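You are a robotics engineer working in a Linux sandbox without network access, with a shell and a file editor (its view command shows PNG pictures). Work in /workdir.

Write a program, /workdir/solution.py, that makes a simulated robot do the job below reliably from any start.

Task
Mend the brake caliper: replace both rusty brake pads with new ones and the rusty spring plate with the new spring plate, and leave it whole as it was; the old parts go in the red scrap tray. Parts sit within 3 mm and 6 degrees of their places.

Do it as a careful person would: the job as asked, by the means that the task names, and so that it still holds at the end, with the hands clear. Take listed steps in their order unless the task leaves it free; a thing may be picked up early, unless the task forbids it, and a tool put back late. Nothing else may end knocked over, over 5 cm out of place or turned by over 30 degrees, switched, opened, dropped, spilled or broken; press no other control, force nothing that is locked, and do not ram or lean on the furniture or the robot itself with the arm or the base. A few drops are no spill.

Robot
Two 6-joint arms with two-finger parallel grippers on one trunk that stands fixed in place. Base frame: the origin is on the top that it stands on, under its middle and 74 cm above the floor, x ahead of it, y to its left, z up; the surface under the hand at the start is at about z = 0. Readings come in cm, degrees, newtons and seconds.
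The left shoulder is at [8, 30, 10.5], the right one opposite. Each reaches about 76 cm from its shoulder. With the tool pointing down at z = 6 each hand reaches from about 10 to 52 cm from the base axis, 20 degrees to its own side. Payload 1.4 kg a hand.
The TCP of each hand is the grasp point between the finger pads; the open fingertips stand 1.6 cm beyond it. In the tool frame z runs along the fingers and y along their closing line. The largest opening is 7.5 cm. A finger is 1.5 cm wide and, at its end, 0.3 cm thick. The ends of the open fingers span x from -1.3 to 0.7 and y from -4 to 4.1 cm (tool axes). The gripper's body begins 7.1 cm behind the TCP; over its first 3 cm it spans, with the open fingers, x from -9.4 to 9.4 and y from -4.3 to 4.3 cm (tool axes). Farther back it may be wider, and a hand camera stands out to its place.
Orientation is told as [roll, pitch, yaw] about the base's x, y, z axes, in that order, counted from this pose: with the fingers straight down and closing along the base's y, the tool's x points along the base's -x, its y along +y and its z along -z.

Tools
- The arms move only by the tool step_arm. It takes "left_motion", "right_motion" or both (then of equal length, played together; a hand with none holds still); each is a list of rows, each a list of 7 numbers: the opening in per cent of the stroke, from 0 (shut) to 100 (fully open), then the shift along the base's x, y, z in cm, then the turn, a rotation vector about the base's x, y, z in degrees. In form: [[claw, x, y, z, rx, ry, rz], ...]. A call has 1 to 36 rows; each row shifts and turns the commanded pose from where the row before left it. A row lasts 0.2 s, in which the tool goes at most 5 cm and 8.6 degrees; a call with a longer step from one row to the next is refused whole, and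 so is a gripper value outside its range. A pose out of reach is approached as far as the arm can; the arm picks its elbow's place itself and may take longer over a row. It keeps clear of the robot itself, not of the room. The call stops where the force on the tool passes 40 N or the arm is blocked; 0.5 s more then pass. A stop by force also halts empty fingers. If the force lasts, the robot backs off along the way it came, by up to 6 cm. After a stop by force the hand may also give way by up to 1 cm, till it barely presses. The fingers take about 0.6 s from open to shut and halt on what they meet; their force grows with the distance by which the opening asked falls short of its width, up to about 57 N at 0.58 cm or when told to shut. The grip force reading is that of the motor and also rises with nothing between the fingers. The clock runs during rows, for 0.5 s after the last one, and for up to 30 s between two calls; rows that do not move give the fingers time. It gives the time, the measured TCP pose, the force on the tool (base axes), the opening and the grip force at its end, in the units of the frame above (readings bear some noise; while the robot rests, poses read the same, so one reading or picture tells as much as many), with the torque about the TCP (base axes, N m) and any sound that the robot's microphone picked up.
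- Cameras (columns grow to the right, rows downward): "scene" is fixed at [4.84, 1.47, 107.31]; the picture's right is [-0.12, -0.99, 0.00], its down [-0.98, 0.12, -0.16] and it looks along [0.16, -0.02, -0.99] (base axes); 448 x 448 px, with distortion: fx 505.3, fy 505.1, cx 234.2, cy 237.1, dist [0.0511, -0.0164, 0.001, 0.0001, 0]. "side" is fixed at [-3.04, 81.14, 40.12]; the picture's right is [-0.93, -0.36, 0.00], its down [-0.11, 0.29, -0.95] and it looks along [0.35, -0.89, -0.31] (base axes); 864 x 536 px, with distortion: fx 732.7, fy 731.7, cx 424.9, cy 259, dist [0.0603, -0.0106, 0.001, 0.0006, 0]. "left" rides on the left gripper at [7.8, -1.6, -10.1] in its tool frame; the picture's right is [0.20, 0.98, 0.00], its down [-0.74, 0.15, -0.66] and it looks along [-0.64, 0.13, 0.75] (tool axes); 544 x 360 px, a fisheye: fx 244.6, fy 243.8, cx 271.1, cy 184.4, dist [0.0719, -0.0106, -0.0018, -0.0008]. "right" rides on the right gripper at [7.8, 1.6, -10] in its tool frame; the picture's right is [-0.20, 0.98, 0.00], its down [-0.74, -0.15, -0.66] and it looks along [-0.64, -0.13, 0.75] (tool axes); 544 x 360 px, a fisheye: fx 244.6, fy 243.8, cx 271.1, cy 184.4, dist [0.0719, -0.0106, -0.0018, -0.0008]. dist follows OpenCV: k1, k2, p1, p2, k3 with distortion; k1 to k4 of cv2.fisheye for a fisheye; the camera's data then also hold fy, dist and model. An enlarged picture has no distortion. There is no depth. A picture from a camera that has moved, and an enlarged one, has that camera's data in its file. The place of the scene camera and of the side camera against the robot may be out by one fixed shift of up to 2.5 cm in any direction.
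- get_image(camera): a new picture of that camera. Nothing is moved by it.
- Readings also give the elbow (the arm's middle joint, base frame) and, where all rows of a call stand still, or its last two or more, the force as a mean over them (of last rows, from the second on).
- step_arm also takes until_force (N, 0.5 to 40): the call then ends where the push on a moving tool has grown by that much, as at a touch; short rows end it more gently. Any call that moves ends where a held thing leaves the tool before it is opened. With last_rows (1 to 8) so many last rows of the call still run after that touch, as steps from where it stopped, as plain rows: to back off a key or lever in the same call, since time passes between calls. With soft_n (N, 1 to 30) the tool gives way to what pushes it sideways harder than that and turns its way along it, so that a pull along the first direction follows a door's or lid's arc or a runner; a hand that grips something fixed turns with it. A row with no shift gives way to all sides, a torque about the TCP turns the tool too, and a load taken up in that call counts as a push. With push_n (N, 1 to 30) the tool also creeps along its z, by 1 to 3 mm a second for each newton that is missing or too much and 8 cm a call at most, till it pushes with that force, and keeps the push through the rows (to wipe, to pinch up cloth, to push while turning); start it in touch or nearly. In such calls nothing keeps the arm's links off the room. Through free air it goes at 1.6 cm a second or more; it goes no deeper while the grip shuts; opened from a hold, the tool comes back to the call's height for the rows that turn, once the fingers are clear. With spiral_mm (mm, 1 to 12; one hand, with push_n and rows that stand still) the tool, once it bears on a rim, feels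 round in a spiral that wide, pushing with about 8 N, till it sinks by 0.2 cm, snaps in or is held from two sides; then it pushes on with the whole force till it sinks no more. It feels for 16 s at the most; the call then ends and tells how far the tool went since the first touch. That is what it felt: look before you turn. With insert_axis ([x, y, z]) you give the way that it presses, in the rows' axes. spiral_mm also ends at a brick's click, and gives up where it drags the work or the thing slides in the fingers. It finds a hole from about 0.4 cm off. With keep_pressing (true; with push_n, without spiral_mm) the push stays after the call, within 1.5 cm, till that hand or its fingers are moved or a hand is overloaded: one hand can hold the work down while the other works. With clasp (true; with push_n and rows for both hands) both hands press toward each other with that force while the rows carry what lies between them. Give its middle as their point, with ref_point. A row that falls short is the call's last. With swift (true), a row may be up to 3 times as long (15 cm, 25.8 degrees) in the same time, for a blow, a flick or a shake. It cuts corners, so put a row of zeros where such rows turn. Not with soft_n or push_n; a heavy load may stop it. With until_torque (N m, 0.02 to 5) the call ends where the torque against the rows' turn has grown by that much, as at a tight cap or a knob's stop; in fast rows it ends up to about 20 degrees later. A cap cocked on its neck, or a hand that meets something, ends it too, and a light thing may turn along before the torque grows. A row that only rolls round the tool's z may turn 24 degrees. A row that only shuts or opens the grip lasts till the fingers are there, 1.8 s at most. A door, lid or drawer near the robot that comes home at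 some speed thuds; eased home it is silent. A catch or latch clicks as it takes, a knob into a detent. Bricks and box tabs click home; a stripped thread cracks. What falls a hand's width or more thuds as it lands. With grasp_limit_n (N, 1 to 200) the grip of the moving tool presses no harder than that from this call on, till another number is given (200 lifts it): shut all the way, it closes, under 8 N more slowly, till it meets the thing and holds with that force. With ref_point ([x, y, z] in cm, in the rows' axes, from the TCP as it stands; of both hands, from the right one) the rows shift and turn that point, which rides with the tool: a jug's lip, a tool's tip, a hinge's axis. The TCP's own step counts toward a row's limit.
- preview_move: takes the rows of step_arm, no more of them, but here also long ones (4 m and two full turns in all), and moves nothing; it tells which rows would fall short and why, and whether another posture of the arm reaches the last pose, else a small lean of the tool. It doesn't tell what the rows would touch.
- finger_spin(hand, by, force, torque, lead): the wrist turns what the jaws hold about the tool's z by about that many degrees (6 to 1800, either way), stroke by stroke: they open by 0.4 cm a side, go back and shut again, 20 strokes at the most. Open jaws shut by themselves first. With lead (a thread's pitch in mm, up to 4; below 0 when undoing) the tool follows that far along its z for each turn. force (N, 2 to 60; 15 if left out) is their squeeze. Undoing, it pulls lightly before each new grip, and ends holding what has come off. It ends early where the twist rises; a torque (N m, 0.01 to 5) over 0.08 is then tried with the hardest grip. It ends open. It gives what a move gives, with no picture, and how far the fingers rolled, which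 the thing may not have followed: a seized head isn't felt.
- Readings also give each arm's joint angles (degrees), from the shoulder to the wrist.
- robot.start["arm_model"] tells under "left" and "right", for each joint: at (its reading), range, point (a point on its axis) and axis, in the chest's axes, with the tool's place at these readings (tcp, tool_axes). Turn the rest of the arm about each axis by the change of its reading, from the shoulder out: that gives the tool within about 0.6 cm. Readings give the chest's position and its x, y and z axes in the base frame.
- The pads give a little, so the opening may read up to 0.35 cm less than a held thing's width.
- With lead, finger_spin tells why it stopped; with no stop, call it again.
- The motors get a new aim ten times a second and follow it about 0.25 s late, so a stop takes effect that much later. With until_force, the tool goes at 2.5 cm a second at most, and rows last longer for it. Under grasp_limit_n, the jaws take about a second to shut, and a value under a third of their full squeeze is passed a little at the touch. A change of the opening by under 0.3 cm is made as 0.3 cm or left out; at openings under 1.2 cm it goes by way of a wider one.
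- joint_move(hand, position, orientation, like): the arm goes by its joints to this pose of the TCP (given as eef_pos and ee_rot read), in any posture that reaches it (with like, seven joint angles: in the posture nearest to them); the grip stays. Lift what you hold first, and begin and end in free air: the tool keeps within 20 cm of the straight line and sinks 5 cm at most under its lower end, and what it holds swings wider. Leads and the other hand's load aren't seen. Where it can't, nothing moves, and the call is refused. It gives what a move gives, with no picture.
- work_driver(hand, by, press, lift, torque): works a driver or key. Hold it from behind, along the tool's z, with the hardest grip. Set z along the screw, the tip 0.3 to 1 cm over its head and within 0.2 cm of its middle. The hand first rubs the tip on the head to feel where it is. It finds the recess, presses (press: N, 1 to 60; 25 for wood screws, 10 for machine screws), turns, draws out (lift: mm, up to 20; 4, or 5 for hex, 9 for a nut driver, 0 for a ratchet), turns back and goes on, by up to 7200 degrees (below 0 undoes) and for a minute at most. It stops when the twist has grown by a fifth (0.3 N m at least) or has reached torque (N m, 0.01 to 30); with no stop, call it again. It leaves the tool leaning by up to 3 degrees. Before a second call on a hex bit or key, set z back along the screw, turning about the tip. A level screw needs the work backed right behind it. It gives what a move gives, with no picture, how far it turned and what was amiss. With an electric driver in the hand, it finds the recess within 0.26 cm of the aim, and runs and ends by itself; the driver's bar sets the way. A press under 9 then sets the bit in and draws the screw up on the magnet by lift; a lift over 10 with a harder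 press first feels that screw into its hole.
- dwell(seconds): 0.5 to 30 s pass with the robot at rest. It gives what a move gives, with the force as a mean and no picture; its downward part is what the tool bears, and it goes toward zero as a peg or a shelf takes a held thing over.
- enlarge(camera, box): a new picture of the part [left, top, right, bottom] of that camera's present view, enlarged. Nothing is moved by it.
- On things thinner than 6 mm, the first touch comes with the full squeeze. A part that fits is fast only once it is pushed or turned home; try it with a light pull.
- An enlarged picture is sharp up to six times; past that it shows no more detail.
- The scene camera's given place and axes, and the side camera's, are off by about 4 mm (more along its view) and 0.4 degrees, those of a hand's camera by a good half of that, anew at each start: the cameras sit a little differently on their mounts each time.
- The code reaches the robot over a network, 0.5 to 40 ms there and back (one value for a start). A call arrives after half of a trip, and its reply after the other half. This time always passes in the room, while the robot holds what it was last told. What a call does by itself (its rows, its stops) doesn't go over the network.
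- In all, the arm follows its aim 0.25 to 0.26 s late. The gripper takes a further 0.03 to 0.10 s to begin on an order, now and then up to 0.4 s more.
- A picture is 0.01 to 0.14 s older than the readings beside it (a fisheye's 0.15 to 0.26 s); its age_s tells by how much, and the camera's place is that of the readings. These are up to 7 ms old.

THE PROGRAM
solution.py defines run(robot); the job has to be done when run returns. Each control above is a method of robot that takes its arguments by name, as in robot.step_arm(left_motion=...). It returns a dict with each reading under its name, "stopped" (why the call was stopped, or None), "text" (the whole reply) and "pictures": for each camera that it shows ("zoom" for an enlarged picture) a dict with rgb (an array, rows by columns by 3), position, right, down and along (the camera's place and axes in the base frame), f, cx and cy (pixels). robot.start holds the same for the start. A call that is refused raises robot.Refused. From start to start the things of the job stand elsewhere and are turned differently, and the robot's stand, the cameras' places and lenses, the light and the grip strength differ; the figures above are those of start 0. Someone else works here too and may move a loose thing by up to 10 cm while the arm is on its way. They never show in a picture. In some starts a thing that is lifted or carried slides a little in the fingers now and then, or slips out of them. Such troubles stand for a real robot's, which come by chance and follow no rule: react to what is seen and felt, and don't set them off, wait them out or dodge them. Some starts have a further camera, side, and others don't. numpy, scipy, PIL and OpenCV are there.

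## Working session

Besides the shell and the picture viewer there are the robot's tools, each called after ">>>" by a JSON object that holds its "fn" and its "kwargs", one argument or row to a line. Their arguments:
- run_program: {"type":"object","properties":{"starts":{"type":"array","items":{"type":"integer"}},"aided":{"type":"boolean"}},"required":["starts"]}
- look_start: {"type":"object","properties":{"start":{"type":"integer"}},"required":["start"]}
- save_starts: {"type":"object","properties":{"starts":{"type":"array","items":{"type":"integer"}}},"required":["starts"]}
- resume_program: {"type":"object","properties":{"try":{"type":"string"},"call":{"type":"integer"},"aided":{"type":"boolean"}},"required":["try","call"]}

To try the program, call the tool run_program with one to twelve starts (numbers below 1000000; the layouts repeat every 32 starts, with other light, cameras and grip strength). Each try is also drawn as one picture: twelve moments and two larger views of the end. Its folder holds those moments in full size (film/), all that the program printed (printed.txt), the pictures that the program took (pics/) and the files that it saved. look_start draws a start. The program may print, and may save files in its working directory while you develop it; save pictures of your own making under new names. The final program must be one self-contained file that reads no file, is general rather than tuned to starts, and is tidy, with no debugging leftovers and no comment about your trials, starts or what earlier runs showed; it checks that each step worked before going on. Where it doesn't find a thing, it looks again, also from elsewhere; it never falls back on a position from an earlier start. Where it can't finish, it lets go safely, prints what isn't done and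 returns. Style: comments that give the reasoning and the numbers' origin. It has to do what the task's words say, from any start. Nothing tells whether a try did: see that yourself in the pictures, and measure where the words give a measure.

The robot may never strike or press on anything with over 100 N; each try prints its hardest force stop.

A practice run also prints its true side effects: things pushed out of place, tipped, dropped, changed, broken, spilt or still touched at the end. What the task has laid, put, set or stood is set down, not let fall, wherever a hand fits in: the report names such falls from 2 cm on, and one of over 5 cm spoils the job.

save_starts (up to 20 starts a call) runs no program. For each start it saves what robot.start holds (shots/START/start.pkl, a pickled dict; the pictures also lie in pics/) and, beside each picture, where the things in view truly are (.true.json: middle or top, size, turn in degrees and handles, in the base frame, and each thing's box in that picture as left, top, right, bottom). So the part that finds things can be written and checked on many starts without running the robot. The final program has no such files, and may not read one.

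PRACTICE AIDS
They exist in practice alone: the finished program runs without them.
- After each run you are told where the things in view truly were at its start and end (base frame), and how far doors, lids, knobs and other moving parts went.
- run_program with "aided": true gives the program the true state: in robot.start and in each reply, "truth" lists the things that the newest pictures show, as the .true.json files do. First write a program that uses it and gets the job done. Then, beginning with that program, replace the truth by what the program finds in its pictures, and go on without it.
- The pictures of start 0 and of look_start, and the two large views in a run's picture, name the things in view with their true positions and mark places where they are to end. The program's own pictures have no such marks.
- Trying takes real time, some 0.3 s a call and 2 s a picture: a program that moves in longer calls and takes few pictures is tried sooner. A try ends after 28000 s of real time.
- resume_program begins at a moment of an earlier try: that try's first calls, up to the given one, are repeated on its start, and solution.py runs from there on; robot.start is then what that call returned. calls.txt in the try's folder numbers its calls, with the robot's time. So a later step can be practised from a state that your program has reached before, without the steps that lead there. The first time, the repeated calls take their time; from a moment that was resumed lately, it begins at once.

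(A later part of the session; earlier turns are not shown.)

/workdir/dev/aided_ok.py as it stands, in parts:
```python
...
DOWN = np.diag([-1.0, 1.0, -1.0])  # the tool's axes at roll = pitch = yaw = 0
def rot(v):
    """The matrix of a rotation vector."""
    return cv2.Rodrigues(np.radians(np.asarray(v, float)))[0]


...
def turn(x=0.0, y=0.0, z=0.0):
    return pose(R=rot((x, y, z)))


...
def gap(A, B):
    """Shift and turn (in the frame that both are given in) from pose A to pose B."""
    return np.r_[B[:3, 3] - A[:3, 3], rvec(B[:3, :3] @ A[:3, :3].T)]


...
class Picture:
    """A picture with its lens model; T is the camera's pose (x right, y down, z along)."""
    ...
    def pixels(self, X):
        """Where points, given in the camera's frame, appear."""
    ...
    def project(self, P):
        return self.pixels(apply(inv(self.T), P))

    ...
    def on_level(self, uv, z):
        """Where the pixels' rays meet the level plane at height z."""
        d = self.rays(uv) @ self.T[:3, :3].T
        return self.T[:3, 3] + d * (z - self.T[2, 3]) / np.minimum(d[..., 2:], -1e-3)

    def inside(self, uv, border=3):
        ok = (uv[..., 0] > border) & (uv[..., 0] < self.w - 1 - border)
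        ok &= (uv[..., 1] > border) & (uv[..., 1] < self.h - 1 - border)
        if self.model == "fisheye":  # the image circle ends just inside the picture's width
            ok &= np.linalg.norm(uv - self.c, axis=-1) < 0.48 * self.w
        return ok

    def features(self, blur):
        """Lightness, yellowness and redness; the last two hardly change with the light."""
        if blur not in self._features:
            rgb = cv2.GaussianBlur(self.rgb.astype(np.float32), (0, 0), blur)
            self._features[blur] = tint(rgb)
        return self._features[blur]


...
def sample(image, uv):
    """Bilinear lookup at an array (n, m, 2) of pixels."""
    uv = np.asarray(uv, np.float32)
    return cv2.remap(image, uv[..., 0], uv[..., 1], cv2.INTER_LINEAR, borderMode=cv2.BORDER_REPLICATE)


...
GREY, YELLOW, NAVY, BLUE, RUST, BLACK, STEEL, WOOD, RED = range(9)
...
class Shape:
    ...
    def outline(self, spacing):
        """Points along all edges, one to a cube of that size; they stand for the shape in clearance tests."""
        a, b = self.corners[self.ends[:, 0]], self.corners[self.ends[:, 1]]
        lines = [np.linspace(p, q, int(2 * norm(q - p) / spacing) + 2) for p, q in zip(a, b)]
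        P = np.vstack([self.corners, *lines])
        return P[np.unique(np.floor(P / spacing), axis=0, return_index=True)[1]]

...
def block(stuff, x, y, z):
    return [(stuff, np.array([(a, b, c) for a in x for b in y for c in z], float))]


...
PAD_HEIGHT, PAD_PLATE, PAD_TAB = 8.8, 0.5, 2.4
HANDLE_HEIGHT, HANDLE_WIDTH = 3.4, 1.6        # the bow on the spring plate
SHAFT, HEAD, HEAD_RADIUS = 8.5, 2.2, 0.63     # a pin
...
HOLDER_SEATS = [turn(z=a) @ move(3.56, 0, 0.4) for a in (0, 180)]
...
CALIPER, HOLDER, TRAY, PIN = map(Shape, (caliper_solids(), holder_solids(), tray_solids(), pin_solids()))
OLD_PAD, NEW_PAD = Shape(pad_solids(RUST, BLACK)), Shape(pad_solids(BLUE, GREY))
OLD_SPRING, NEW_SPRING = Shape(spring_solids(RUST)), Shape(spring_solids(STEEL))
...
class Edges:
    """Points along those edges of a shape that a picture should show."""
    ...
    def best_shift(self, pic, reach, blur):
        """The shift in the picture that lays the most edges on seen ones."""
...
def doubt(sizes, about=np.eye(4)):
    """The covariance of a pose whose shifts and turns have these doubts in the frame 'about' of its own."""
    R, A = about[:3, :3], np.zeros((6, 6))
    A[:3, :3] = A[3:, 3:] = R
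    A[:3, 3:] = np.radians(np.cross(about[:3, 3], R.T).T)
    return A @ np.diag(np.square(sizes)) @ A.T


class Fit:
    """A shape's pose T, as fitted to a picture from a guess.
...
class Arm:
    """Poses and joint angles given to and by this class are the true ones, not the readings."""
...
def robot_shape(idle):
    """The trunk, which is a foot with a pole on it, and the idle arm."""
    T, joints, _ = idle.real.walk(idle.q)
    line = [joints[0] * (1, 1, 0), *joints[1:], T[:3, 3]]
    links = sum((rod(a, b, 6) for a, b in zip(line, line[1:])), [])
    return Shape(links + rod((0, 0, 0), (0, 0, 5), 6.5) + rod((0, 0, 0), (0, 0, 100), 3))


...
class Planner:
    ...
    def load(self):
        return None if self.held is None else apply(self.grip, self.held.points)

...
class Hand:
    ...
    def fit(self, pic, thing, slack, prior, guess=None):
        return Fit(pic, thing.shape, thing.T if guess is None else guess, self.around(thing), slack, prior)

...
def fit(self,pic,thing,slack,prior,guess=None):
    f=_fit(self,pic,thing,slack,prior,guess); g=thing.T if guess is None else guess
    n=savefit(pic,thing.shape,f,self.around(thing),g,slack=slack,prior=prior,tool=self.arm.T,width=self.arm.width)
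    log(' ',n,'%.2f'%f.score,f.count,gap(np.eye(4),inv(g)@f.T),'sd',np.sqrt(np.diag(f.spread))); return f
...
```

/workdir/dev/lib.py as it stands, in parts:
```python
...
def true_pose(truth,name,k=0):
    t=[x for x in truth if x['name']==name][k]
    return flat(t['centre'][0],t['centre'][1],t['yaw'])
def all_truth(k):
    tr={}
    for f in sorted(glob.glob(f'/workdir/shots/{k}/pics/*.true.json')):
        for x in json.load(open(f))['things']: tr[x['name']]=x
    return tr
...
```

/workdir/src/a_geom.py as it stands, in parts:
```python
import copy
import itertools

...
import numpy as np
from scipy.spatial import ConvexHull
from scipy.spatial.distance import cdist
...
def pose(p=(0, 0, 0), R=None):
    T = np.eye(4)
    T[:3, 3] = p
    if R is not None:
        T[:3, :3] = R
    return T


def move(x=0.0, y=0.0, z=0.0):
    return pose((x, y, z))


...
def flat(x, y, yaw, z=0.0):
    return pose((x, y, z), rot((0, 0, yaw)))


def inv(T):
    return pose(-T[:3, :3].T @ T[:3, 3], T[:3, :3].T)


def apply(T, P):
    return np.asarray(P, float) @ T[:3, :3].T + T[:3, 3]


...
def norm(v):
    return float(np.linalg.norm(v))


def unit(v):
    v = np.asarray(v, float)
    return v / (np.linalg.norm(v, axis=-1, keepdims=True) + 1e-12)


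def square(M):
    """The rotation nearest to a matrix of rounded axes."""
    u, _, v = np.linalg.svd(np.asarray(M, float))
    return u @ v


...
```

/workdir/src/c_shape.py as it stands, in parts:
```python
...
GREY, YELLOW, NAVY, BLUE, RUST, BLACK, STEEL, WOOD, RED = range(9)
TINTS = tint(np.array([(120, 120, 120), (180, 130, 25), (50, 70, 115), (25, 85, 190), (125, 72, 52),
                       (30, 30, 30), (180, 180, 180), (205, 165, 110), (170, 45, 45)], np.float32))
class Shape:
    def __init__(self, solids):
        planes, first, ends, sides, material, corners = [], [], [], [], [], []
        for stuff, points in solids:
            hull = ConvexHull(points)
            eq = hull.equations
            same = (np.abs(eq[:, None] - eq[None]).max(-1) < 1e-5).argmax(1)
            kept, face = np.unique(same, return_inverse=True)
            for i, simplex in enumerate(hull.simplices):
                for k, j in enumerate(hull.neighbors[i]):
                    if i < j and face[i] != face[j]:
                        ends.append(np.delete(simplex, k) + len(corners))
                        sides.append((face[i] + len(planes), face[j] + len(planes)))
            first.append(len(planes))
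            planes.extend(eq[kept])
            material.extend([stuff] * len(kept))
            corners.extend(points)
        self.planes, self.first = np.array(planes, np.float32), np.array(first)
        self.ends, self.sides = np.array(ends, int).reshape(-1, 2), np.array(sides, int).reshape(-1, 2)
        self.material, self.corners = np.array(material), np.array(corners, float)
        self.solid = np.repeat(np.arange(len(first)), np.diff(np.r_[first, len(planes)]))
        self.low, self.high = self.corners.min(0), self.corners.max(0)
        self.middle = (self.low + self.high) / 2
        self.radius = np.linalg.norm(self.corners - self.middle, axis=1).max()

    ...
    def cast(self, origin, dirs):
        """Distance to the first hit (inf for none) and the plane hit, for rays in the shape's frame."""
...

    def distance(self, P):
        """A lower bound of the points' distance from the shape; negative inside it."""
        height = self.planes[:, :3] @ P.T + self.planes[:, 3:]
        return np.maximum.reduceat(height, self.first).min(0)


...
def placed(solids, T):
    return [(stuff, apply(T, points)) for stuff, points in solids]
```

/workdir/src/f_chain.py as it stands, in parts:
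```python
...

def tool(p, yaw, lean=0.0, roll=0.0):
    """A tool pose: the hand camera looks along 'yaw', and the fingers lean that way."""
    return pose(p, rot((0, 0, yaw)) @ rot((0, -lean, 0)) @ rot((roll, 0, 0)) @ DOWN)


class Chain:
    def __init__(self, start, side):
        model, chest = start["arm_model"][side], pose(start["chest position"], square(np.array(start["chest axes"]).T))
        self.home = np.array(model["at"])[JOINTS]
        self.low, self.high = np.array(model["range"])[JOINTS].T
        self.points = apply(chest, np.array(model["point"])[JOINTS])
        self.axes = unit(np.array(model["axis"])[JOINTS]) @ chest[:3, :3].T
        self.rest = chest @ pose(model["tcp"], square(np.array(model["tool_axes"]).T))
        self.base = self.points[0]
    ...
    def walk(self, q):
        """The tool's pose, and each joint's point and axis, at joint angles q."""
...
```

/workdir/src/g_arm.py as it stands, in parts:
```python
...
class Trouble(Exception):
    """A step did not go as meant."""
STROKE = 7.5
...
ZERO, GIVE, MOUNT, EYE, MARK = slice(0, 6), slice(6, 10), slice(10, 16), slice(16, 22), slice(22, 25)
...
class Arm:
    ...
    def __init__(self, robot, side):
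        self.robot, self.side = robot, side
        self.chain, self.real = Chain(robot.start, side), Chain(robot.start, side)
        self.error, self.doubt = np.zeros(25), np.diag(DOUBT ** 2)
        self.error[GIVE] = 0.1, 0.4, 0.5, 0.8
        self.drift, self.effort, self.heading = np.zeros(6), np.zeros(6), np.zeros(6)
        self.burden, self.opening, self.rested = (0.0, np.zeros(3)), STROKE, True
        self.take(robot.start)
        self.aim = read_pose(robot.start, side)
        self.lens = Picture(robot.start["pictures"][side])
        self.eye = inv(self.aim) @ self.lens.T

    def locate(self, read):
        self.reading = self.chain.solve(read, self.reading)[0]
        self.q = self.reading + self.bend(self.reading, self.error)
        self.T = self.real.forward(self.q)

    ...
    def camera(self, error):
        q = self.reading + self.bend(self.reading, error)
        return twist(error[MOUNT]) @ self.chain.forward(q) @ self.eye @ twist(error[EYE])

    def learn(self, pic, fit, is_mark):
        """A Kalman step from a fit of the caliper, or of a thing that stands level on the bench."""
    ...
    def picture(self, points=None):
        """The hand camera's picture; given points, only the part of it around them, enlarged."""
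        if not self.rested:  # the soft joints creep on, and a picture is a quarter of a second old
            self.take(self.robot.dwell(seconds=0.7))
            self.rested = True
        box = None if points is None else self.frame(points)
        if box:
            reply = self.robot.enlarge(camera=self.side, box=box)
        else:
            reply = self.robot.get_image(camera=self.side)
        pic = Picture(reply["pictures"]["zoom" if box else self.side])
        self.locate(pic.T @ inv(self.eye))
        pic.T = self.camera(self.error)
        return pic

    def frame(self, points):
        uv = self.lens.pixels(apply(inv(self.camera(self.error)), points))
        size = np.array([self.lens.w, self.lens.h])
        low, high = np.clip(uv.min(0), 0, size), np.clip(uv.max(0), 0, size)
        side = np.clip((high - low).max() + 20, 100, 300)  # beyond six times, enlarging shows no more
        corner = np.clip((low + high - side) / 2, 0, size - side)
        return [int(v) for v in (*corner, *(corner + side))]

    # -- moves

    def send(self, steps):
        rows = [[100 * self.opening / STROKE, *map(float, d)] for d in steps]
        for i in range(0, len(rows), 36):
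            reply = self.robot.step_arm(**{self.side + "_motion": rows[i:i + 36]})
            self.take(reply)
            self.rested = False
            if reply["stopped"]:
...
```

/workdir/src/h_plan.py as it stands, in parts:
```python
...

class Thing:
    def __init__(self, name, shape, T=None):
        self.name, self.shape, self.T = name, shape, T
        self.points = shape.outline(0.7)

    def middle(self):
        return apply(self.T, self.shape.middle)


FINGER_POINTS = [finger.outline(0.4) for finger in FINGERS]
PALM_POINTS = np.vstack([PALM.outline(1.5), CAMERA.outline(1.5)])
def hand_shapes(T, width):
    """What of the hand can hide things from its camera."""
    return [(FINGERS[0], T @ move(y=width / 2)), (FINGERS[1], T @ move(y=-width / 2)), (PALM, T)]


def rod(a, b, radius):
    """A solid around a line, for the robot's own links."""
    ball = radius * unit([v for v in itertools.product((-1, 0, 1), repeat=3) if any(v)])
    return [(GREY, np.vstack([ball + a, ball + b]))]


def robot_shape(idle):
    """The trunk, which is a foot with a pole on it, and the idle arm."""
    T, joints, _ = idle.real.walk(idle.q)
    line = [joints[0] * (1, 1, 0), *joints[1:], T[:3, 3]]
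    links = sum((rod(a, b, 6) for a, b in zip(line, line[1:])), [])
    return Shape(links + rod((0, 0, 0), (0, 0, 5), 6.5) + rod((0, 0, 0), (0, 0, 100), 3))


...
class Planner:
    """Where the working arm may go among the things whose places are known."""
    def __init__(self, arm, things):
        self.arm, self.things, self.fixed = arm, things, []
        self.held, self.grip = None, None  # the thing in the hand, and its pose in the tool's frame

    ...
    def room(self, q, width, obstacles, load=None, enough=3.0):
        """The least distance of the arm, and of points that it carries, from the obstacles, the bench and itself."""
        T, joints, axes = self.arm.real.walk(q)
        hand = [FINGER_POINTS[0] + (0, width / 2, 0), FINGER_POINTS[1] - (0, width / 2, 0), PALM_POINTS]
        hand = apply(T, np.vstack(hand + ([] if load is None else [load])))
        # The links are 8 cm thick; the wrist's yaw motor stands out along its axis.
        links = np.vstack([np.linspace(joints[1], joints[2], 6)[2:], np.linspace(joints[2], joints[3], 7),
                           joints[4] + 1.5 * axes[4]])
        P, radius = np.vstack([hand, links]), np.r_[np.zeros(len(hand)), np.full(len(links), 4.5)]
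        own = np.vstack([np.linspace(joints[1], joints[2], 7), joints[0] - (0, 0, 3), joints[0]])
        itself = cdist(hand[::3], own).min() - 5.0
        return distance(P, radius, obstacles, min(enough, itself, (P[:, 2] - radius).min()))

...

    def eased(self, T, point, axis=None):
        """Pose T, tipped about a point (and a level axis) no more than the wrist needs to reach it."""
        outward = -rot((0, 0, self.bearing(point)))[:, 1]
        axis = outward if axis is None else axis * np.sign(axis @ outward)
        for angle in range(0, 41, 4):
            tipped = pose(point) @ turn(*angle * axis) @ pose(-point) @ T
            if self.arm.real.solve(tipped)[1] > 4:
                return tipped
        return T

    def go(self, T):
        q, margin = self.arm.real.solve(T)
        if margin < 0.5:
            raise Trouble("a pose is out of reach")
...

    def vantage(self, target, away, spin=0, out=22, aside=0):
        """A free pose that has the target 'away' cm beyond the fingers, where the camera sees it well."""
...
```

```bash
cd /workdir && python3 - <<'E'
s=open('src/c_shape.py').read()
s=s.replace("""        planes, first, ends, sides, material, corners = [], [], [], [], [], []
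""","""        self.solids = solids
        planes, first, ends, sides, material, corners = [], [], [], [], [], []
""")
s=s.replace('''    def distance(self, P):
        """A lower''','''    def distance(self, P):
        """A lower''')
open('src/c_shape.py','w').write(s)
s=open('src/a_geom.py').read()
s=s.replace("import copy\n","import collections\nimport copy\n").replace("from scipy.spatial import ConvexHull","from scipy import ndimage\nfrom scipy.spatial import ConvexHull")
open('src/a_geom.py','w').write(s)
E
cat > src/i_find.py <<'E'
# ---------------------------------------------------------------------------
# Searching a picture
# ---------------------------------------------------------------------------

CELL = 0.5  # the bench is mapped in cells of this size, as far as the arms reach
GRID = np.stack(np.meshgrid(np.arange(0, 78, CELL), np.arange(-66, 66, CELL), indexing="ij"), -1)


def mean_over(values, size):
    return ndimage.uniform_filter(values.astype(np.float32), int(size / CELL), mode="constant")


class TopView:
    """What a picture shows at a height above each cell of the bench, where no known thing is in the way."""

    def __init__(self, pic, height, known):
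        X = apply(inv(pic.T), np.dstack([GRID, np.full(GRID.shape[:2], height)]))
        uv, self.seen = pic.pixels(X), X[..., 2] > 1
        self.seen &= pic.inside(uv)
        self.seen[self.seen] = np.isinf(cast([(s, inv(pic.T) @ T) for s, T in known], unit(X[self.seen]))[0])
        self.seen = ndimage.binary_erosion(self.seen, iterations=2)
        image = pic.features(1.0)
        slope = np.hypot(*(cv2.Sobel(image[..., 0], cv2.CV_32F, k, 1 - k) / 8 for k in (0, 1)))
        # The bench fills most of the view; it is grey and its blotches and shadows have soft edges.
        look = sample(image, uv)
        look -= np.median(look[self.seen], axis=0) if self.seen.any() else 0
        self.hue, self.sharp = look[..., 1:], sample(cv2.dilate(slope, np.ones((3, 3))), uv) > 0.04
        self.grey = np.linalg.norm(self.hue, axis=-1) < 0.2
        self.bare = self.seen & self.grey & ~self.sharp & (np.abs(look[..., 0]) < 0.5)

    def seeds(self, colour, size):
        """Places, the likeliest first, where something of that colour and size stands on bare bench."""
        if colour == STEEL:
            match = self.sharp & self.grey
        else:
            match = np.exp(-0.5 * np.square((self.hue - TINTS[colour, 1:]) / 0.3).sum(-1))
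        merit = mean_over(mean_over(match * self.seen, size), size / 2)
        merit *= mean_over(self.bare, 2 * size + 6) / (mean_over(self.seen, 2 * size + 6) + 0.05)
        peaks = (merit == ndimage.maximum_filter(merit, int(1.5 * size / CELL))) & (merit > 0.02)
        return GRID[peaks][np.argsort(-merit[peaks])]


def sweep(pic, shape, rests, spot, others, slack, prior):
    """The best fit of a shape that rests, in one of these poses and turned any way, within 'slack' of a spot."""
    to_camera, options = inv(pic.T), []
    hiding = [(s, to_camera @ T) for s, T in others]
    for rest in rests:
        middle = np.r_[spot, apply(rest, shape.middle)[2]]
        scale = pic.f[0] / norm(middle - pic.T[:3, 3])
        for yaw in np.arange(0, 360, 60 / shape.radius):  # a step moves the shape's rim by a centimetre
            T = flat(*spot, yaw) @ pose(-apply(rest, shape.middle) * (1, 1, 0)) @ rest
            edges = Edges(pic, shape, to_camera @ T, hiding, 120)
            if len(edges.P) > 25:
                shift, score = edges.best_shift(pic, slack * scale, round(max(1.0, 0.2 * scale), 1))
                moved = pic.on_level(pic.project(middle) + shift, middle[2]) - middle
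                options.append((-score, len(options), pose(moved) @ T))
    fits = [Fit(pic, shape, T, others, 0.5, doubt(prior, inv(T) @ pose(apply(T, shape.middle))))
            for _, _, T in sorted(options)[:5]]
    return max(fits, key=lambda fit: fit.score, default=None)
E
cat > dev/t4.py <<'E'
exec(open('/workdir/dev/lib.py').read())
LOADED=Shape(HOLDER.solids+sum((placed(NEW_PAD.solids,M) for M in HOLDER_SEATS),[]))
for k in map(int,sys.argv[1:]):
    st=pickle.load(open(f'/workdir/shots/{k}/start.pkl','rb')); tr=all_truth(k); L=list(tr.values())
    C=true_pose(L,'rusty spring plate'); H=true_pose(L,'pad holder'); S=true_pose(L,'new spring plate'); Y=C@move(31.5,3.5)
    rob=[(robot_shape(Arm(type('R',(),dict(start=st)),s)),np.eye(4)) for s in('left','right')]
    for cam in('scene','side'):
        if cam not in st['pictures']: continue
        pic=Picture(st['pictures'][cam]); out=[]; known=[]; t0=time.time()
        for n,sh,T,col,size,h in[('cal',CALIPER,C,YELLOW,10,5),('tray',TRAY,Y,RED,18,2),('hold',LOADED,H,BLUE,9,5),('spr',NEW_SPRING,S,STEEL,6,1.2)]:
            tv=TopView(pic,h,known+rob); sd=tv.seeds(col,size); d=np.linalg.norm(sd-T[:2,3],axis=1); i=np.flatnonzero(d<6)
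            c=tuple(np.round((T[:2,3]-GRID[0,0])/CELL).astype(int)); vis=mean_over(tv.seen,size)[c]
            out.append(f'{n} v{vis:.1f} '+(f'#{i[0]}/{len(sd)} d{d[i[0]]:.1f}' if len(i) else f'MISS/{len(sd)}')); known.append((sh,T))
        print(k,cam,'%.1fs'%(time.time()-t0),' | '.join(out))
E
python3 dev/t4.py $(seq 0 31)
```

```text
0 scene 1.0s cal v1.0 #0/3 d5.5 | tray v0.9 #0/1 d2.9 | hold v0.4 MISS/0 | spr v1.0 #0/16 d0.6
0 side 0.9s cal v0.8 #0/3 d5.1 | tray v0.0 MISS/1 | hold v0.4 #0/2 d5.7 | spr v0.2 #6/12 d3.0
1 scene 0.8s cal v1.0 #0/3 d3.6 | tray v0.7 #0/1 d4.6 | hold v0.8 MISS/0 | spr v0.0 MISS/19
1 side 1.0s cal v0.7 #0/1 d2.5 | tray v1.0 MISS/1 | hold v1.0 #0/1 d3.8 | spr v1.0 #0/22 d2.5
2 scene 1.0s cal v1.0 #0/2 d1.4 | tray v0.9 #0/1 d0.7 | hold v0.4 MISS/0 | spr v0.8 #0/18 d3.6
2 side 1.0s cal v1.0 MISS/2 | tray v0.4 MISS/2 | hold v0.7 MISS/0 | spr v0.0 MISS/19
3 scene 0.8s cal v0.6 #0/2 d5.7 | tray v0.9 MISS/1 | hold v0.5 MISS/0 | spr v0.1 MISS/21
3 side 1.0s cal v1.0 #0/2 d0.9 | tray v0.1 MISS/1 | hold v0.4 MISS/0 | spr v0.2 #1/17 d5.9
4 scene 0.6s cal v0.9 #0/2 d3.9 | tray v0.7 #0/1 d3.8 | hold v1.0 MISS/0 | spr v0.9 #0/15 d1.1
4 side 1.0s cal v0.9 #0/2 d3.8 | tray v0.0 MISS/1 | hold v1.0 #0/1 d2.8 | spr v1.0 #1/26 d1.4
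5 scene 0.8s cal v1.0 #0/2 d1.5 | tray v0.8 #0/1 d4.9 | hold v1.0 MISS/0 | spr v1.0 #0/20 d1.1
5 side 0.9s cal v1.0 #0/1 d3.5 | tray v1.0 #0/1 d4.6 | hold v0.7 #0/1 d2.1 | spr v1.0 #0/7 d0.4
6 scene 0.8s cal v1.0 #0/4 d5.5 | tray v0.8 #0/1 d3.5 | hold v0.4 MISS/0 | spr v1.0 #0/17 d0.6
6 side 0.9s cal v1.0 MISS/2 | tray v0.6 MISS/1 | hold v0.8 #0/1 d2.5 | spr v0.0 MISS/9
7 scene 1.0s cal v1.0 #0/3 d1.1 | tray v0.8 #0/1 d3.0 | hold v1.0 MISS/0 | spr v0.6 #0/18 d3.3
7 side 1.0s cal v1.0 MISS/2 | tray v0.2 MISS/1 | hold v1.0 MISS/1 | spr v0.0 MISS/14
8 scene 0.9s cal v0.8 #0/3 d4.8 | tray v0.7 #0/1 d4.7 | hold v1.0 MISS/0 | spr v1.0 #0/18 d2.5
8 side 1.1s cal v1.0 #0/2 d4.0 | tray v0.1 MISS/1 | hold v0.2 MISS/1 | spr v1.0 #0/18 d2.6
9 scene 0.8s cal v0.7 #0/1 d3.3 | tray v0.9 #0/1 d5.5 | hold v1.0 MISS/0 | spr v1.0 #0/13 d0.1
9 side 1.0s cal v0.6 #0/4 d4.5 | tray v1.0 MISS/1 | hold v1.0 MISS/0 | spr v0.0 MISS/24
10 scene 0.8s cal v1.0 #0/3 d3.2 | tray v0.1 MISS/0 | hold v1.0 MISS/1 | spr v0.9 #0/28 d1.6
10 side 1.0s cal v1.0 #0/2 d0.0 | tray v0.8 MISS/1 | hold v0.1 MISS/1 | spr v1.0 #0/19 d2.1
11 scene 0.7s cal v1.0 #0/3 d2.0 | tray v0.3 MISS/1 | hold v1.0 MISS/0 | spr v0.9 #0/15 d2.2
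11 side 0.9s cal v1.0 #0/2 d5.0 | tray v0.4 MISS/1 | hold v1.0 MISS/0 | spr v0.4 MISS/18
12 scene 0.7s cal v0.8 MISS/3 | tray v0.7 #0/1 d4.2 | hold v1.0 MISS/0 | spr v1.0 #0/18 d0.8
12 side 0.9s cal v0.9 #1/3 d4.7 | tray v0.0 MISS/2 | hold v0.9 #0/2 d2.1 | spr v0.0 #10/14 d5.8
13 scene 0.5s cal v1.0 #0/1 d1.8 | tray v0.8 #0/1 d5.4 | hold v1.0 #0/1 d2.0 | spr v1.0 #0/12 d0.9
13 side 0.8s cal v0.5 #0/2 d3.8 | tray v0.3 MISS/1 | hold v1.0 #0/1 d3.1 | spr v0.9 #0/17 d4.8
14 scene 0.6s cal v1.0 #0/4 d4.0 | tray v0.5 MISS/1 | hold v0.9 MISS/0 | spr v0.0 MISS/12
14 side 0.9s cal v1.0 #0/2 d1.6 | tray v1.0 #0/2 d2.0 | hold v0.0 MISS/0 | spr v0.4 #13/25 d3.3
15 scene 0.8s cal v1.0 #0/5 d0.7 | tray v0.6 MISS/1 | hold v0.9 MISS/0 | spr v1.0 #0/17 d1.4
15 side 0.9s cal v0.5 #0/1 d4.6 | tray v0.9 #0/1 d2.5 | hold v1.0 MISS/1 | spr v1.0 #0/21 d0.7
16 scene 0.7s cal v0.8 #0/3 d3.4 | tray v0.6 MISS/1 | hold v1.0 MISS/0 | spr v1.0 #0/18 d1.5
16 side 0.9s cal v1.0 #0/1 d5.6 | tray v0.0 MISS/2 | hold v0.4 #0/1 d2.9 | spr v1.0 #0/11 d0.7
17 scene 0.8s cal v0.8 #0/4 d4.6 | tray v0.6 #0/1 d4.7 | hold v1.0 MISS/0 | spr v1.0 #0/28 d1.5
17 side 0.8s cal v1.0 #0/2 d3.3 | tray v0.0 MISS/1 | hold v1.0 MISS/0 | spr v0.0 MISS/14
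18 scene 0.7s cal v1.0 #0/3 d1.8 | tray v0.2 MISS/0 | hold v0.5 MISS/0 | spr v0.1 #2/14 d4.6
18 side 0.9s cal v1.0 #0/2 d5.0 | tray v0.8 MISS/1 | hold v0.9 MISS/0 | spr v0.1 MISS/22
19 scene 0.8s cal v1.0 MISS/1 | tray v0.4 MISS/1 | hold v1.0 #0/1 d3.0 | spr v1.0 #0/14 d1.5
19 side 0.8s cal v1.0 #0/5 d5.6 | tray v0.8 #0/1 d5.0 | hold v0.5 MISS/0 | spr v0.0 #16/20 d4.1
20 scene 0.7s cal v1.0 #0/1 d4.7 | tray v0.1 MISS/1 | hold v1.0 MISS/0 | spr v1.0 #0/18 d0.4
20 side 0.8s cal v0.7 #0/2 d5.1 | tray v0.1 MISS/1 | hold v0.1 #0/1 d5.8 | spr v1.0 #0/13 d2.6
21 scene 0.8s cal v1.0 #0/1 d5.0 | tray v0.6 MISS/1 | hold v0.6 #0/1 d2.9 | spr v1.0 #0/14 d0.9
21 side 0.8s cal v0.4 MISS/2 | tray v0.9 #0/1 d4.9 | hold v1.0 MISS/1 | spr v0.3 MISS/19
22 scene 0.7s cal v1.0 #0/2 d5.2 | tray v0.5 MISS/0 | hold v1.0 MISS/0 | spr v0.6 #0/14 d2.4
22 side 0.8s cal v1.0 MISS/3 | tray v0.7 MISS/1 | hold v0.5 #0/1 d4.1 | spr v1.0 #0/14 d1.7
23 scene 0.7s cal v1.0 #0/3 d1.8 | tray v0.8 #0/1 d2.5 | hold v1.0 MISS/0 | spr v0.2 #10/18 d3.7
23 side 0.8s cal v1.0 #0/2 d5.0 | tray v0.5 MISS/1 | hold v1.0 MISS/1 | spr v0.1 MISS/19
24 scene 0.7s cal v0.9 #0/1 d4.6 | tray v0.8 MISS/1 | hold v0.8 #0/1 d2.4 | spr v0.9 #0/9 d0.4
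24 side 0.9s cal v1.0 #0/5 d5.0 | tray v0.8 #0/1 d3.9 | hold v0.8 MISS/0 | spr v0.0 MISS/34
25 scene 0.7s cal v0.9 #0/2 d3.0 | tray v0.7 #0/1 d5.8 | hold v1.0 MISS/0 | spr v1.0 #0/21 d2.1
25 side 0.8s cal v1.0 #0/2 d4.3 | tray v0.0 MISS/1 | hold v1.0 #0/1 d5.8 | spr v0.9 #0/13 d3.3
26 scene 0.7s cal v1.0 MISS/1 | tray v0.7 MISS/1 | hold v0.2 #0/1 d5.0 | spr v1.0 #0/9 d2.5
26 side 0.9s cal v0.4 MISS/2 | tray v0.0 MISS/0 | hold v0.8 MISS/0 | spr v0.0 MISS/10
27 scene 0.6s cal v1.0 #0/4 d1.0 | tray v0.0 MISS/0 | hold v1.0 #0/1 d2.4 | spr v0.0 MISS/17
27 side 0.9s cal v1.0 MISS/1 | tray v0.3 MISS/1 | hold v0.7 #0/1 d3.3 | spr v1.0 #0/12 d2.2
28 scene 0.8s cal v1.0 #0/3 d3.0 | tray v0.8 #0/1 d1.5 | hold v0.3 MISS/0 | spr v0.0 MISS/16
28 side 0.8s cal v0.9 #0/2 d5.1 | tray v0.7 MISS/1 | hold v1.0 MISS/1 | spr v0.1 MISS/20
29 scene 0.7s cal v1.0 #0/2 d5.3 | tray v0.3 MISS/1 | hold v0.9 MISS/1 | spr v0.6 #0/20 d2.7
29 side 0.9s cal v0.7 #0/1 d3.9 | tray v0.4 MISS/2 | hold v0.1 #0/1 d4.5 | spr v1.0 #0/24 d2.6
30 scene 0.7s cal v1.0 #0/1 d2.5 | tray v0.9 MISS/1 | hold v0.0 MISS/0 | spr v0.0 #5/12 d5.6
30 side 0.9s cal v1.0 #0/2 d3.4 | tray v0.8 MISS/1 | hold v1.0 MISS/0 | spr v0.2 #0/18 d4.0
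31 scene 0.7s cal v1.0 #0/1 d0.7 | tray v0.0 MISS/1 | hold v1.0 MISS/0 | spr v1.0 #0/15 d1.7
31 side 0.9s cal v1.0 #0/2 d2.7 | tray v0.2 MISS/1 | hold v1.0 MISS/0 | spr v0.9 #0/18 d2.2
```

```bash
cd /workdir && python3 - <<'E'
s=open('src/i_find.py').read()
a=s.index("        if colour == STEEL:"); b=s.index("def sweep(")
s=s[:a]+'''        if colour == STEEL:
            match = self.sharp & self.grey
        else:  # shade takes much of a colour's strength, but leaves its hue
            hue = TINTS[colour, 1:]
            match = (unit(self.hue) @ unit(hue) > 0.93) & (self.hue @ hue > 0.35 * hue @ hue)
        amount = mean_over(mean_over(match * self.seen, size), size / 2)
        peaks = (amount == ndimage.maximum_filter(amount, int(1.5 * size / CELL))) & (amount > 0.03)
        merit = amount * mean_over(self.bare, 2 * size + 6) / (mean_over(self.seen, 2 * size + 6) + 0.05)
        return GRID[peaks][np.argsort(-merit[peaks])]


'''+s[b:]
open('src/i_find.py','w').write(s)
s=open('dev/t4.py').read()
s=s.replace("np.flatnonzero(d<6)","np.flatnonzero(d<size*.5+2)").replace("out.append(f'{n} v{vis:.1f} '+(f'#{i[0]}/{len(sd)} d{d[i[0]]:.1f}' if len(i) else f'MISS/{len(sd)}'))","out.append(f'{n} v{vis:.1f} '+(f'#{i[0]} d{d[i[0]]:.0f}' if len(i) else f'MISS')) if vis>.5 and (not len(i) or i[0] or d[i[0]]>size*.3+1.5) else 0")
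s=s.replace("        print(k,cam,'%.1fs'%(time.time()-t0),","        if out: print(k,cam,")
open('dev/t4.py','w').write(s)
E
python3 dev/t4.py $(seq 0 31)
```

```text
1 side cal v0.7 #0 d5
2 scene spr v0.8 #0 d4
2 side cal v1.0 #1 d1
3 scene tray v0.9 MISS
4 side spr v1.0 #1 d2
6 side tray v0.6 #0 d9
7 scene spr v0.6 #0 d4
7 side cal v1.0 #3 d1
8 scene cal v0.8 #0 d5
9 scene cal v0.7 #1 d3
9 side cal v0.6 #1 d4 | tray v1.0 MISS
10 side cal v1.0 #9 d5 | tray v0.8 MISS
11 side cal v1.0 #1 d2 | hold v1.0 MISS
12 side hold v0.9 #0 d6
13 side spr v0.9 MISS
15 side cal v0.5 MISS
17 scene cal v0.8 #0 d5
18 side cal v1.0 #1 d1 | tray v0.8 #0 d9
20 scene cal v1.0 #1 d2
20 side spr v1.0 MISS
21 scene tray v0.6 #0 d7
22 side cal v1.0 #4 d4 | tray v0.7 #0 d9
23 scene cal v1.0 #1 d5
23 side cal v1.0 #2 d1
24 scene tray v0.8 #0 d10
24 side cal v1.0 #1 d2
25 side hold v1.0 #0 d5 | spr v0.9 #0 d3
26 scene tray v0.7 #0 d8
29 scene hold v0.9 #0 d5
30 scene tray v0.9 #0 d9
30 side cal v1.0 #1 d1 | tray v0.8 #0 d9 | hold v1.0 #0 d5
31 side cal v1.0 #1 d2 | hold v1.0 #0 d5
```

```bash
cd /workdir && mkdir -p dev/old && cp -r src dev/old/src_ctx4 && python3 - <<'E'
import re
# --- pictures from any camera
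s=open('src/b_cam.py').read()
s=s.rstrip('\n')+'''


def shoot(robot, camera, lens, T, points):
    """A new picture from a camera at pose T; given points, only the part of it around them, enlarged."""
    if points is None:
        return Picture(robot.get_image(camera=camera)["pictures"][camera])
    uv, size = lens.pixels(apply(inv(T), points)), np.array([lens.w, lens.h])
    low, high = np.clip(uv.min(0), 0, size), np.clip(uv.max(0), 0, size)
    side = np.clip((high - low).max() + 20, 100, 300)  # beyond six times, enlarging shows no more
    corner = np.clip((low + high - side) / 2, 0, size - side)
    box = [int(v) for v in (*corner, *(corner + side))]
    return Picture(robot.enlarge(camera=camera, box=box)["pictures"]["zoom"])


class Stand:
    """A camera that is fixed in the room; shift is by how much its place is off, once that is known."""

    def __init__(self, robot, name):
        self.robot, self.name, self.lens = robot, name, Picture(robot.start["pictures"][name])
        self.shift, self.aligned = np.eye(4), False

    def picture(self, points=None):
        pic = shoot(self.robot, self.name, self.lens, self.shift @ self.lens.T, points)
        pic.T = self.shift @ pic.T
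        return pic


'''
open('src/b_cam.py','w').write(s)

s=open('src/g_arm.py').read()
a=s.index("        box = None if points is None"); b=s.index("    # -- moves")
s=s[:a]+'''        pic = shoot(self.robot, self.side, self.lens, self.camera(self.error), points)
        self.locate(pic.T @ inv(self.eye))
        pic.T = self.camera(self.error)
        return pic

'''+s[b:]
s=s.replace("""        self.burden, self.opening, self.rested = (0.0, np.zeros(3)), STROKE, True
""","""        self.burden, self.opening, self.rested, self.aligned = (0.0, np.zeros(3)), STROKE, True, False
""")
s=s.replace('''        """The hand camera's picture; given points, only the part of it around them, enlarged."""\n''','')
open('src/g_arm.py','w').write(s)

s=open('src/h_plan.py').read()
a=s.index("class Thing:"); b=s.index("FINGER_POINTS =")
s=s[:a]+s[b:]
a=s.index("def robot_shape"); b=s.index("def distance(")
s=s[:a]+'''def arm_shape(arm):
    T, joints, _ = arm.real.walk(arm.q)
    line = [joints[0] * (1, 1, 0), *joints[1:], T[:3, 3]]
    return Shape(sum((rod(a, b, 6) for a, b in zip(line, line[1:])), []))


TRUNK = Shape(rod((0, 0, 0), (0, 0, 5), 6.5) + rod((0, 0, 0), (0, 0, 100), 3))  # a foot with a pole on it


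'''+s[b:]
s=s.replace("self.arm, self.things, self.fixed = arm, things, []","self.arm, self.things, self.fixed = arm, things, [(TRUNK, np.eye(4))]")
s=s.replace("""        return distance(P, radius, obstacles, min(enough, itself, (P[:, 2] - radius).min()))""","""        bench = (P[:, 2] - radius).min() + 0.3  # its height is known well, so fingertips may come close
        return distance(P, radius, obstacles, min(enough, itself, bench))""")
s=s.replace('''    def eased(self, T, point, axis=None):
        """Pose T, tipped about a point (and a level axis) no more than the wrist needs to reach it."""
''','''    def eased(self, T, point=None, axis=None):
        """Pose T, tipped about a point (and a level axis) no more than the wrist needs to reach it."""
        point = T[:3, 3] if point is None else point
''')
open('src/h_plan.py','w').write(s)
E
cat > src/d_things.py <<'E'
# ---------------------------------------------------------------------------
# How the things lie and how they are held
# ---------------------------------------------------------------------------

TIP = 1.6  # the fingertips stand this far beyond the TCP
UP = np.array([0.0, 0.0, 1.0])
Grasp = collections.namedtuple("Grasp", "T thickness opening")  # T: the tool in the thing's frame


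def tool(p, yaw, lean=0.0):
    """A tool pose: the hand camera looks along 'yaw', and the fingers lean that way."""
    return pose(p, rot((0, 0, yaw)) @ rot((0, -lean, 0)) @ DOWN)


def grasps(point, depth, yaws, leans, thickness, opening):
    """Grasps with the fingertips 'depth' beyond a point of the thing."""
    return [Grasp(tool(point, yaw, lean) @ move(z=depth - TIP), thickness, opening) for lean in leans for yaw in yaws]


def resting(shape, T, level=0.0):
    """Pose T, lifted or lowered until the shape touches that level."""
    return move(z=level - apply(T, shape.corners)[:, 2].min()) @ T


class Thing:
    """T is its pose, or None while that is not known; carrier is the thing that it sits in."""

    rests = [np.eye(4)]               # how it can lie, the handiest way first
    twins = [np.eye(4), turn(z=180)]  # the turns that leave it as it was

    def __init__(self, name, shape, colour, seat=None):
        self.name, self.shape, self.colour, self.seat = name, shape, colour, seat
        self.T, self.carrier, self.points = None, None, shape.outline(0.7)
        self.rests = [resting(shape, pose(-apply(T, shape.middle)) @ T) for T in self.rests]

    def middle(self):
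        return apply(self.T, self.shape.middle)


# Of a part: weight (N) is from the arm's sag; 'proper' grasps suit the caliper, 'makeshift' ones
# serve to move it from where no proper one can be had; lift is its straight way up from its seat.

class Pad(Thing):
    weight, lift = 2.5, 7.4
    rests, twins = [np.eye(4), turn(y=-90), turn(y=90)], [np.eye(4)]
    # On the faces of the tab, down to the height of the ears; or, when it lies flat, on the tab's edges.
    proper = grasps((-PAD_PLATE / 2, 0, PAD_HEIGHT - 2.2), 0, (90, -90), (20, 25, 15, 30, 10), PAD_PLATE, 2.4)
    makeshift = (grasps((-PAD_PLATE / 2, 0, PAD_HEIGHT - 2.2), 0, (90, -90), (20, 5, 35, -10, -25), PAD_PLATE, 2.4)
                 + grasps((-PAD_PLATE / 2, 0, PAD_HEIGHT - 1.4), 0, (0, 180), (50, 65, 85, -50, -65, -85), PAD_TAB, 4.0))


class Spring(Thing):
    weight, lift = 0.4, 2.4
    rests = [np.eye(4), turn(y=108), turn(x=148.4)]  # upright, on its side, on the handle and a wing's end
    # On the handle. At a lean near 18 degrees the flared fingers have room between the pads' tabs.
    proper = grasps((0, 0, HANDLE_HEIGHT - 1.5), 0, (0, 180), (18, 22, 14), HANDLE_WIDTH, 2.8)
    makeshift = (grasps((0, 0, HANDLE_HEIGHT - 1.5), 0, (0,), (5, 30, -10, 45, -25, -40), HANDLE_WIDTH, 2.8)
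                 + grasps((0, 0, HANDLE_HEIGHT - 1.5), 0, (90,), (15, 0, 30, -15, -30), 1.8, 3.2)
                 + grasps((0, 0, HANDLE_HEIGHT - 1), 0.5, (0,), (60, -60, 75, -75, 100, -100), HANDLE_WIDTH, 2.8))


class Pin(Thing):
    weight = 0.3
    rests, twins = [turn(y=-2.8)], [np.eye(4)]  # on the rim of its head and the end of its shaft
    # On the head, with the shaft under the camera; the bench keeps the fingertips from going deeper.
    proper = grasps((1.4, 0, 0), 0.5, (0,), (7, 12), 2 * HEAD_RADIUS, 3.0)
    makeshift = (grasps((1.4, 0, 0), 0.4, (0, 180), (10, 25, -5, 40), 2 * HEAD_RADIUS, 3.0)
                 + grasps((-1.5, 0, 0), 0.25, (0, 180), (10, 25), 0.48, 2.4))


E
python3 - <<'E'
s=open('/workdir/src/f_chain.py').read()
a=s.index("def tool("); b=s.index("class Chain")
open('/workdir/src/f_chain.py','w').write(s[:a]+s[b:])
E
cat > src/i_sight.py <<'E'
# ---------------------------------------------------------------------------
# Looking
# ---------------------------------------------------------------------------

# Where an arm looks over the bench from: its bearing, and how far the camera is turned, both toward the other arm.
LOOKOUTS = [(-20, 80), (55, -80), (25, 0), (10, 80), (20, -80), (65, 0), (-20, 0), (50, 80), (-40, -80)]
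SEEN = 0.3  # a right fit has 0.4 to 0.7 of its edges in the picture, a wrong one up to about 0.25


class Eyes:
    """An arm with its camera, the fixed cameras, and what they have shown of the things."""

    def __init__(self, robot, side, things):
        self.arm, self.things, self.caliper = Arm(robot, side), things, things[0]
        self.plan = Planner(self.arm, things)
        self.stands = [Stand(robot, name) for name in ("scene", "side") if name in robot.start["pictures"]]
        self.bare = np.zeros(GRID.shape[:2], bool)  # where the bench was seen to be free

    def look_out(self, bearing, spin):
        """Go to a pose near the arm's foot that is higher than all things on the bench."""
        inward = -np.sign(self.arm.real.base[1])
        self.plan.go(flat(*self.arm.real.base[:2], inward * bearing) @ tool((22, 0, 28), 0, 32) @ turn(z=-inward * spin))

    def park(self):
        self.look_out(-52, 0)

    def visit(self, thing, away=9):
        """Go to where the hand camera sees the thing from near by."""
        T = self.plan.vantage(thing.middle(), away + thing.shape.radius / 2)
        if T is None:
            raise Trouble(f"there is no room to look at the {thing.name}")
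        self.plan.go(T)

    def place(self, thing, T):
        """Note where a thing is; what sits in it has gone along."""
        for rider in self.riders(thing):
            rider.T = T @ inv(thing.T) @ rider.T
        thing.T = T

    def riders(self, thing):
        return [t for t in self.things if t.carrier is thing]

    def around(self, *sought):
        """All else that may show in a picture."""
        if self.plan.held:
            self.plan.held.T = self.arm.T @ self.plan.grip
        others = [(t.shape, t.T) for t in self.things if t not in sought and t.T is not None]
        return others + hand_shapes(self.arm.T, self.arm.width)

    def picture(self, thing, margin=0.0):
        self.around()
        box = block(GREY, *zip(thing.shape.low - margin, thing.shape.high + margin))[0][1]
        return self.arm.picture(apply(thing.T, box if margin else thing.shape.corners))

    def fit(self, pic, thing, slack, prior, guess=None):
        return Fit(pic, thing.shape, thing.T if guess is None else guess, self.around(thing), slack, prior)

    # -- things whose places are nearly known

    def sight_caliper(self, slack=0.25):
        """Set the arm's calibration right by a look at the caliper; gives the picture if that worked."""
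        caliper, prior = self.caliper, [slack] * 3 + [3 * slack] * 3
        pic, guess = self.picture(caliper, slack if slack > 1 else 0), caliper.T
        if slack > 2:
            rough = sweep(pic, caliper.shape, caliper.rests, guess[:2, 3], self.around(caliper), 2 * slack, prior)
            guess = min((rough.T @ M for M in caliper.twins), key=lambda T: norm(gap(T, caliper.T)[3:])) if rough else guess
        fit = self.fit(pic, caliper, min(slack, 1.5), doubt(prior, move(z=6)), guess)
        if fit.score < SEEN or fit.count < 200 or not self.arm.learn(pic, fit, True):
            return None
        change = flat(*self.arm.error[MARK]) @ inv(caliper.T)
        for thing in self.things:
            if thing.T is not None:
                thing.T = change @ thing.T
        return pic

    def sight(self, thing, slack):
        """Set right the place of a thing that rests on something level; tells whether it is there."""
        pic = self.picture(thing, slack)
        fit = self.fit(pic, thing, slack, doubt([slack, slack, 0.12, 0.4, 0.4, 8], inv(thing.T) @ pose(thing.middle())))
        if fit.score > SEEN:
            self.place(thing, fit.T)
        return fit.score > SEEN

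    def sight_held(self):
        """Set right how the held thing lies in the fingers, between which it can slide and swivel."""
        thing, pinch = self.plan.held, move(z=1.0)
        pic, fits = self.picture(thing, 0.5), []
        prior = doubt([0.3, 0.03, 0.3, 0.2, 5, 0.2], inv(self.plan.grip) @ pinch)
        for angle in (0, 8, -8, 16, -16, 24, -24):
            guess = self.arm.T @ pinch @ turn(y=angle) @ inv(pinch) @ self.plan.grip
            fits.append(self.fit(pic, thing, 0.25 if angle == 0 else 0.6, prior, guess))
            if fits[0].score > 0.45:
                break
        fit = max(fits, key=lambda f: f.score)
        if fit.score > SEEN:
            self.plan.grip = inv(self.arm.T) @ fit.T
        return fit.score > SEEN

    # -- things whose places are not known

    def views(self):
        """The cameras to search with, in turn; the arm moves on before each of its views."""
        self.park()
        yield from self.stands
        for lookout in LOOKOUTS:
            try:
                self.look_out(*lookout)
            except Trouble:
                continue
            yield self.arm

    def spot(self, thing, camera, pic, near=None):
        """Look for a thing, with what sits in it, at the likeliest places of a camera's picture."""
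        riders = self.riders(thing)
        shape = Shape(thing.shape.solids + sum((placed(t.shape.solids, t.seat_in(thing)) for t in riders), []))
        others, size = self.around(thing, *riders), 1.1 * thing.shape.radius
        robot = self.plan.fixed + ([] if camera is self.arm else [(arm_shape(self.arm), np.eye(4))])
        spots = list(TopView(pic, shape.high[2] / 2, others + robot).seeds(thing.colour, size)[:3])
        slack, prior = 2 + 0.45 * size, [1, 1, 0.3, 0.6, 0.6, 6] if camera.aligned else [2, 2, 1.5, 3, 3, 6]
        for spot in spots:
            reach = slack + shape.radius * np.array([-1, 1])
            zoom = camera.picture(block(GREY, spot[0] + reach, spot[1] + reach, (0, shape.high[2]))[0][1])
            fit = sweep(zoom, shape, thing.rests, spot, others, slack, prior)
            if fit and fit.score > SEEN:
                return fit.T
        return None
E
echo
```

```text
(no output)
```

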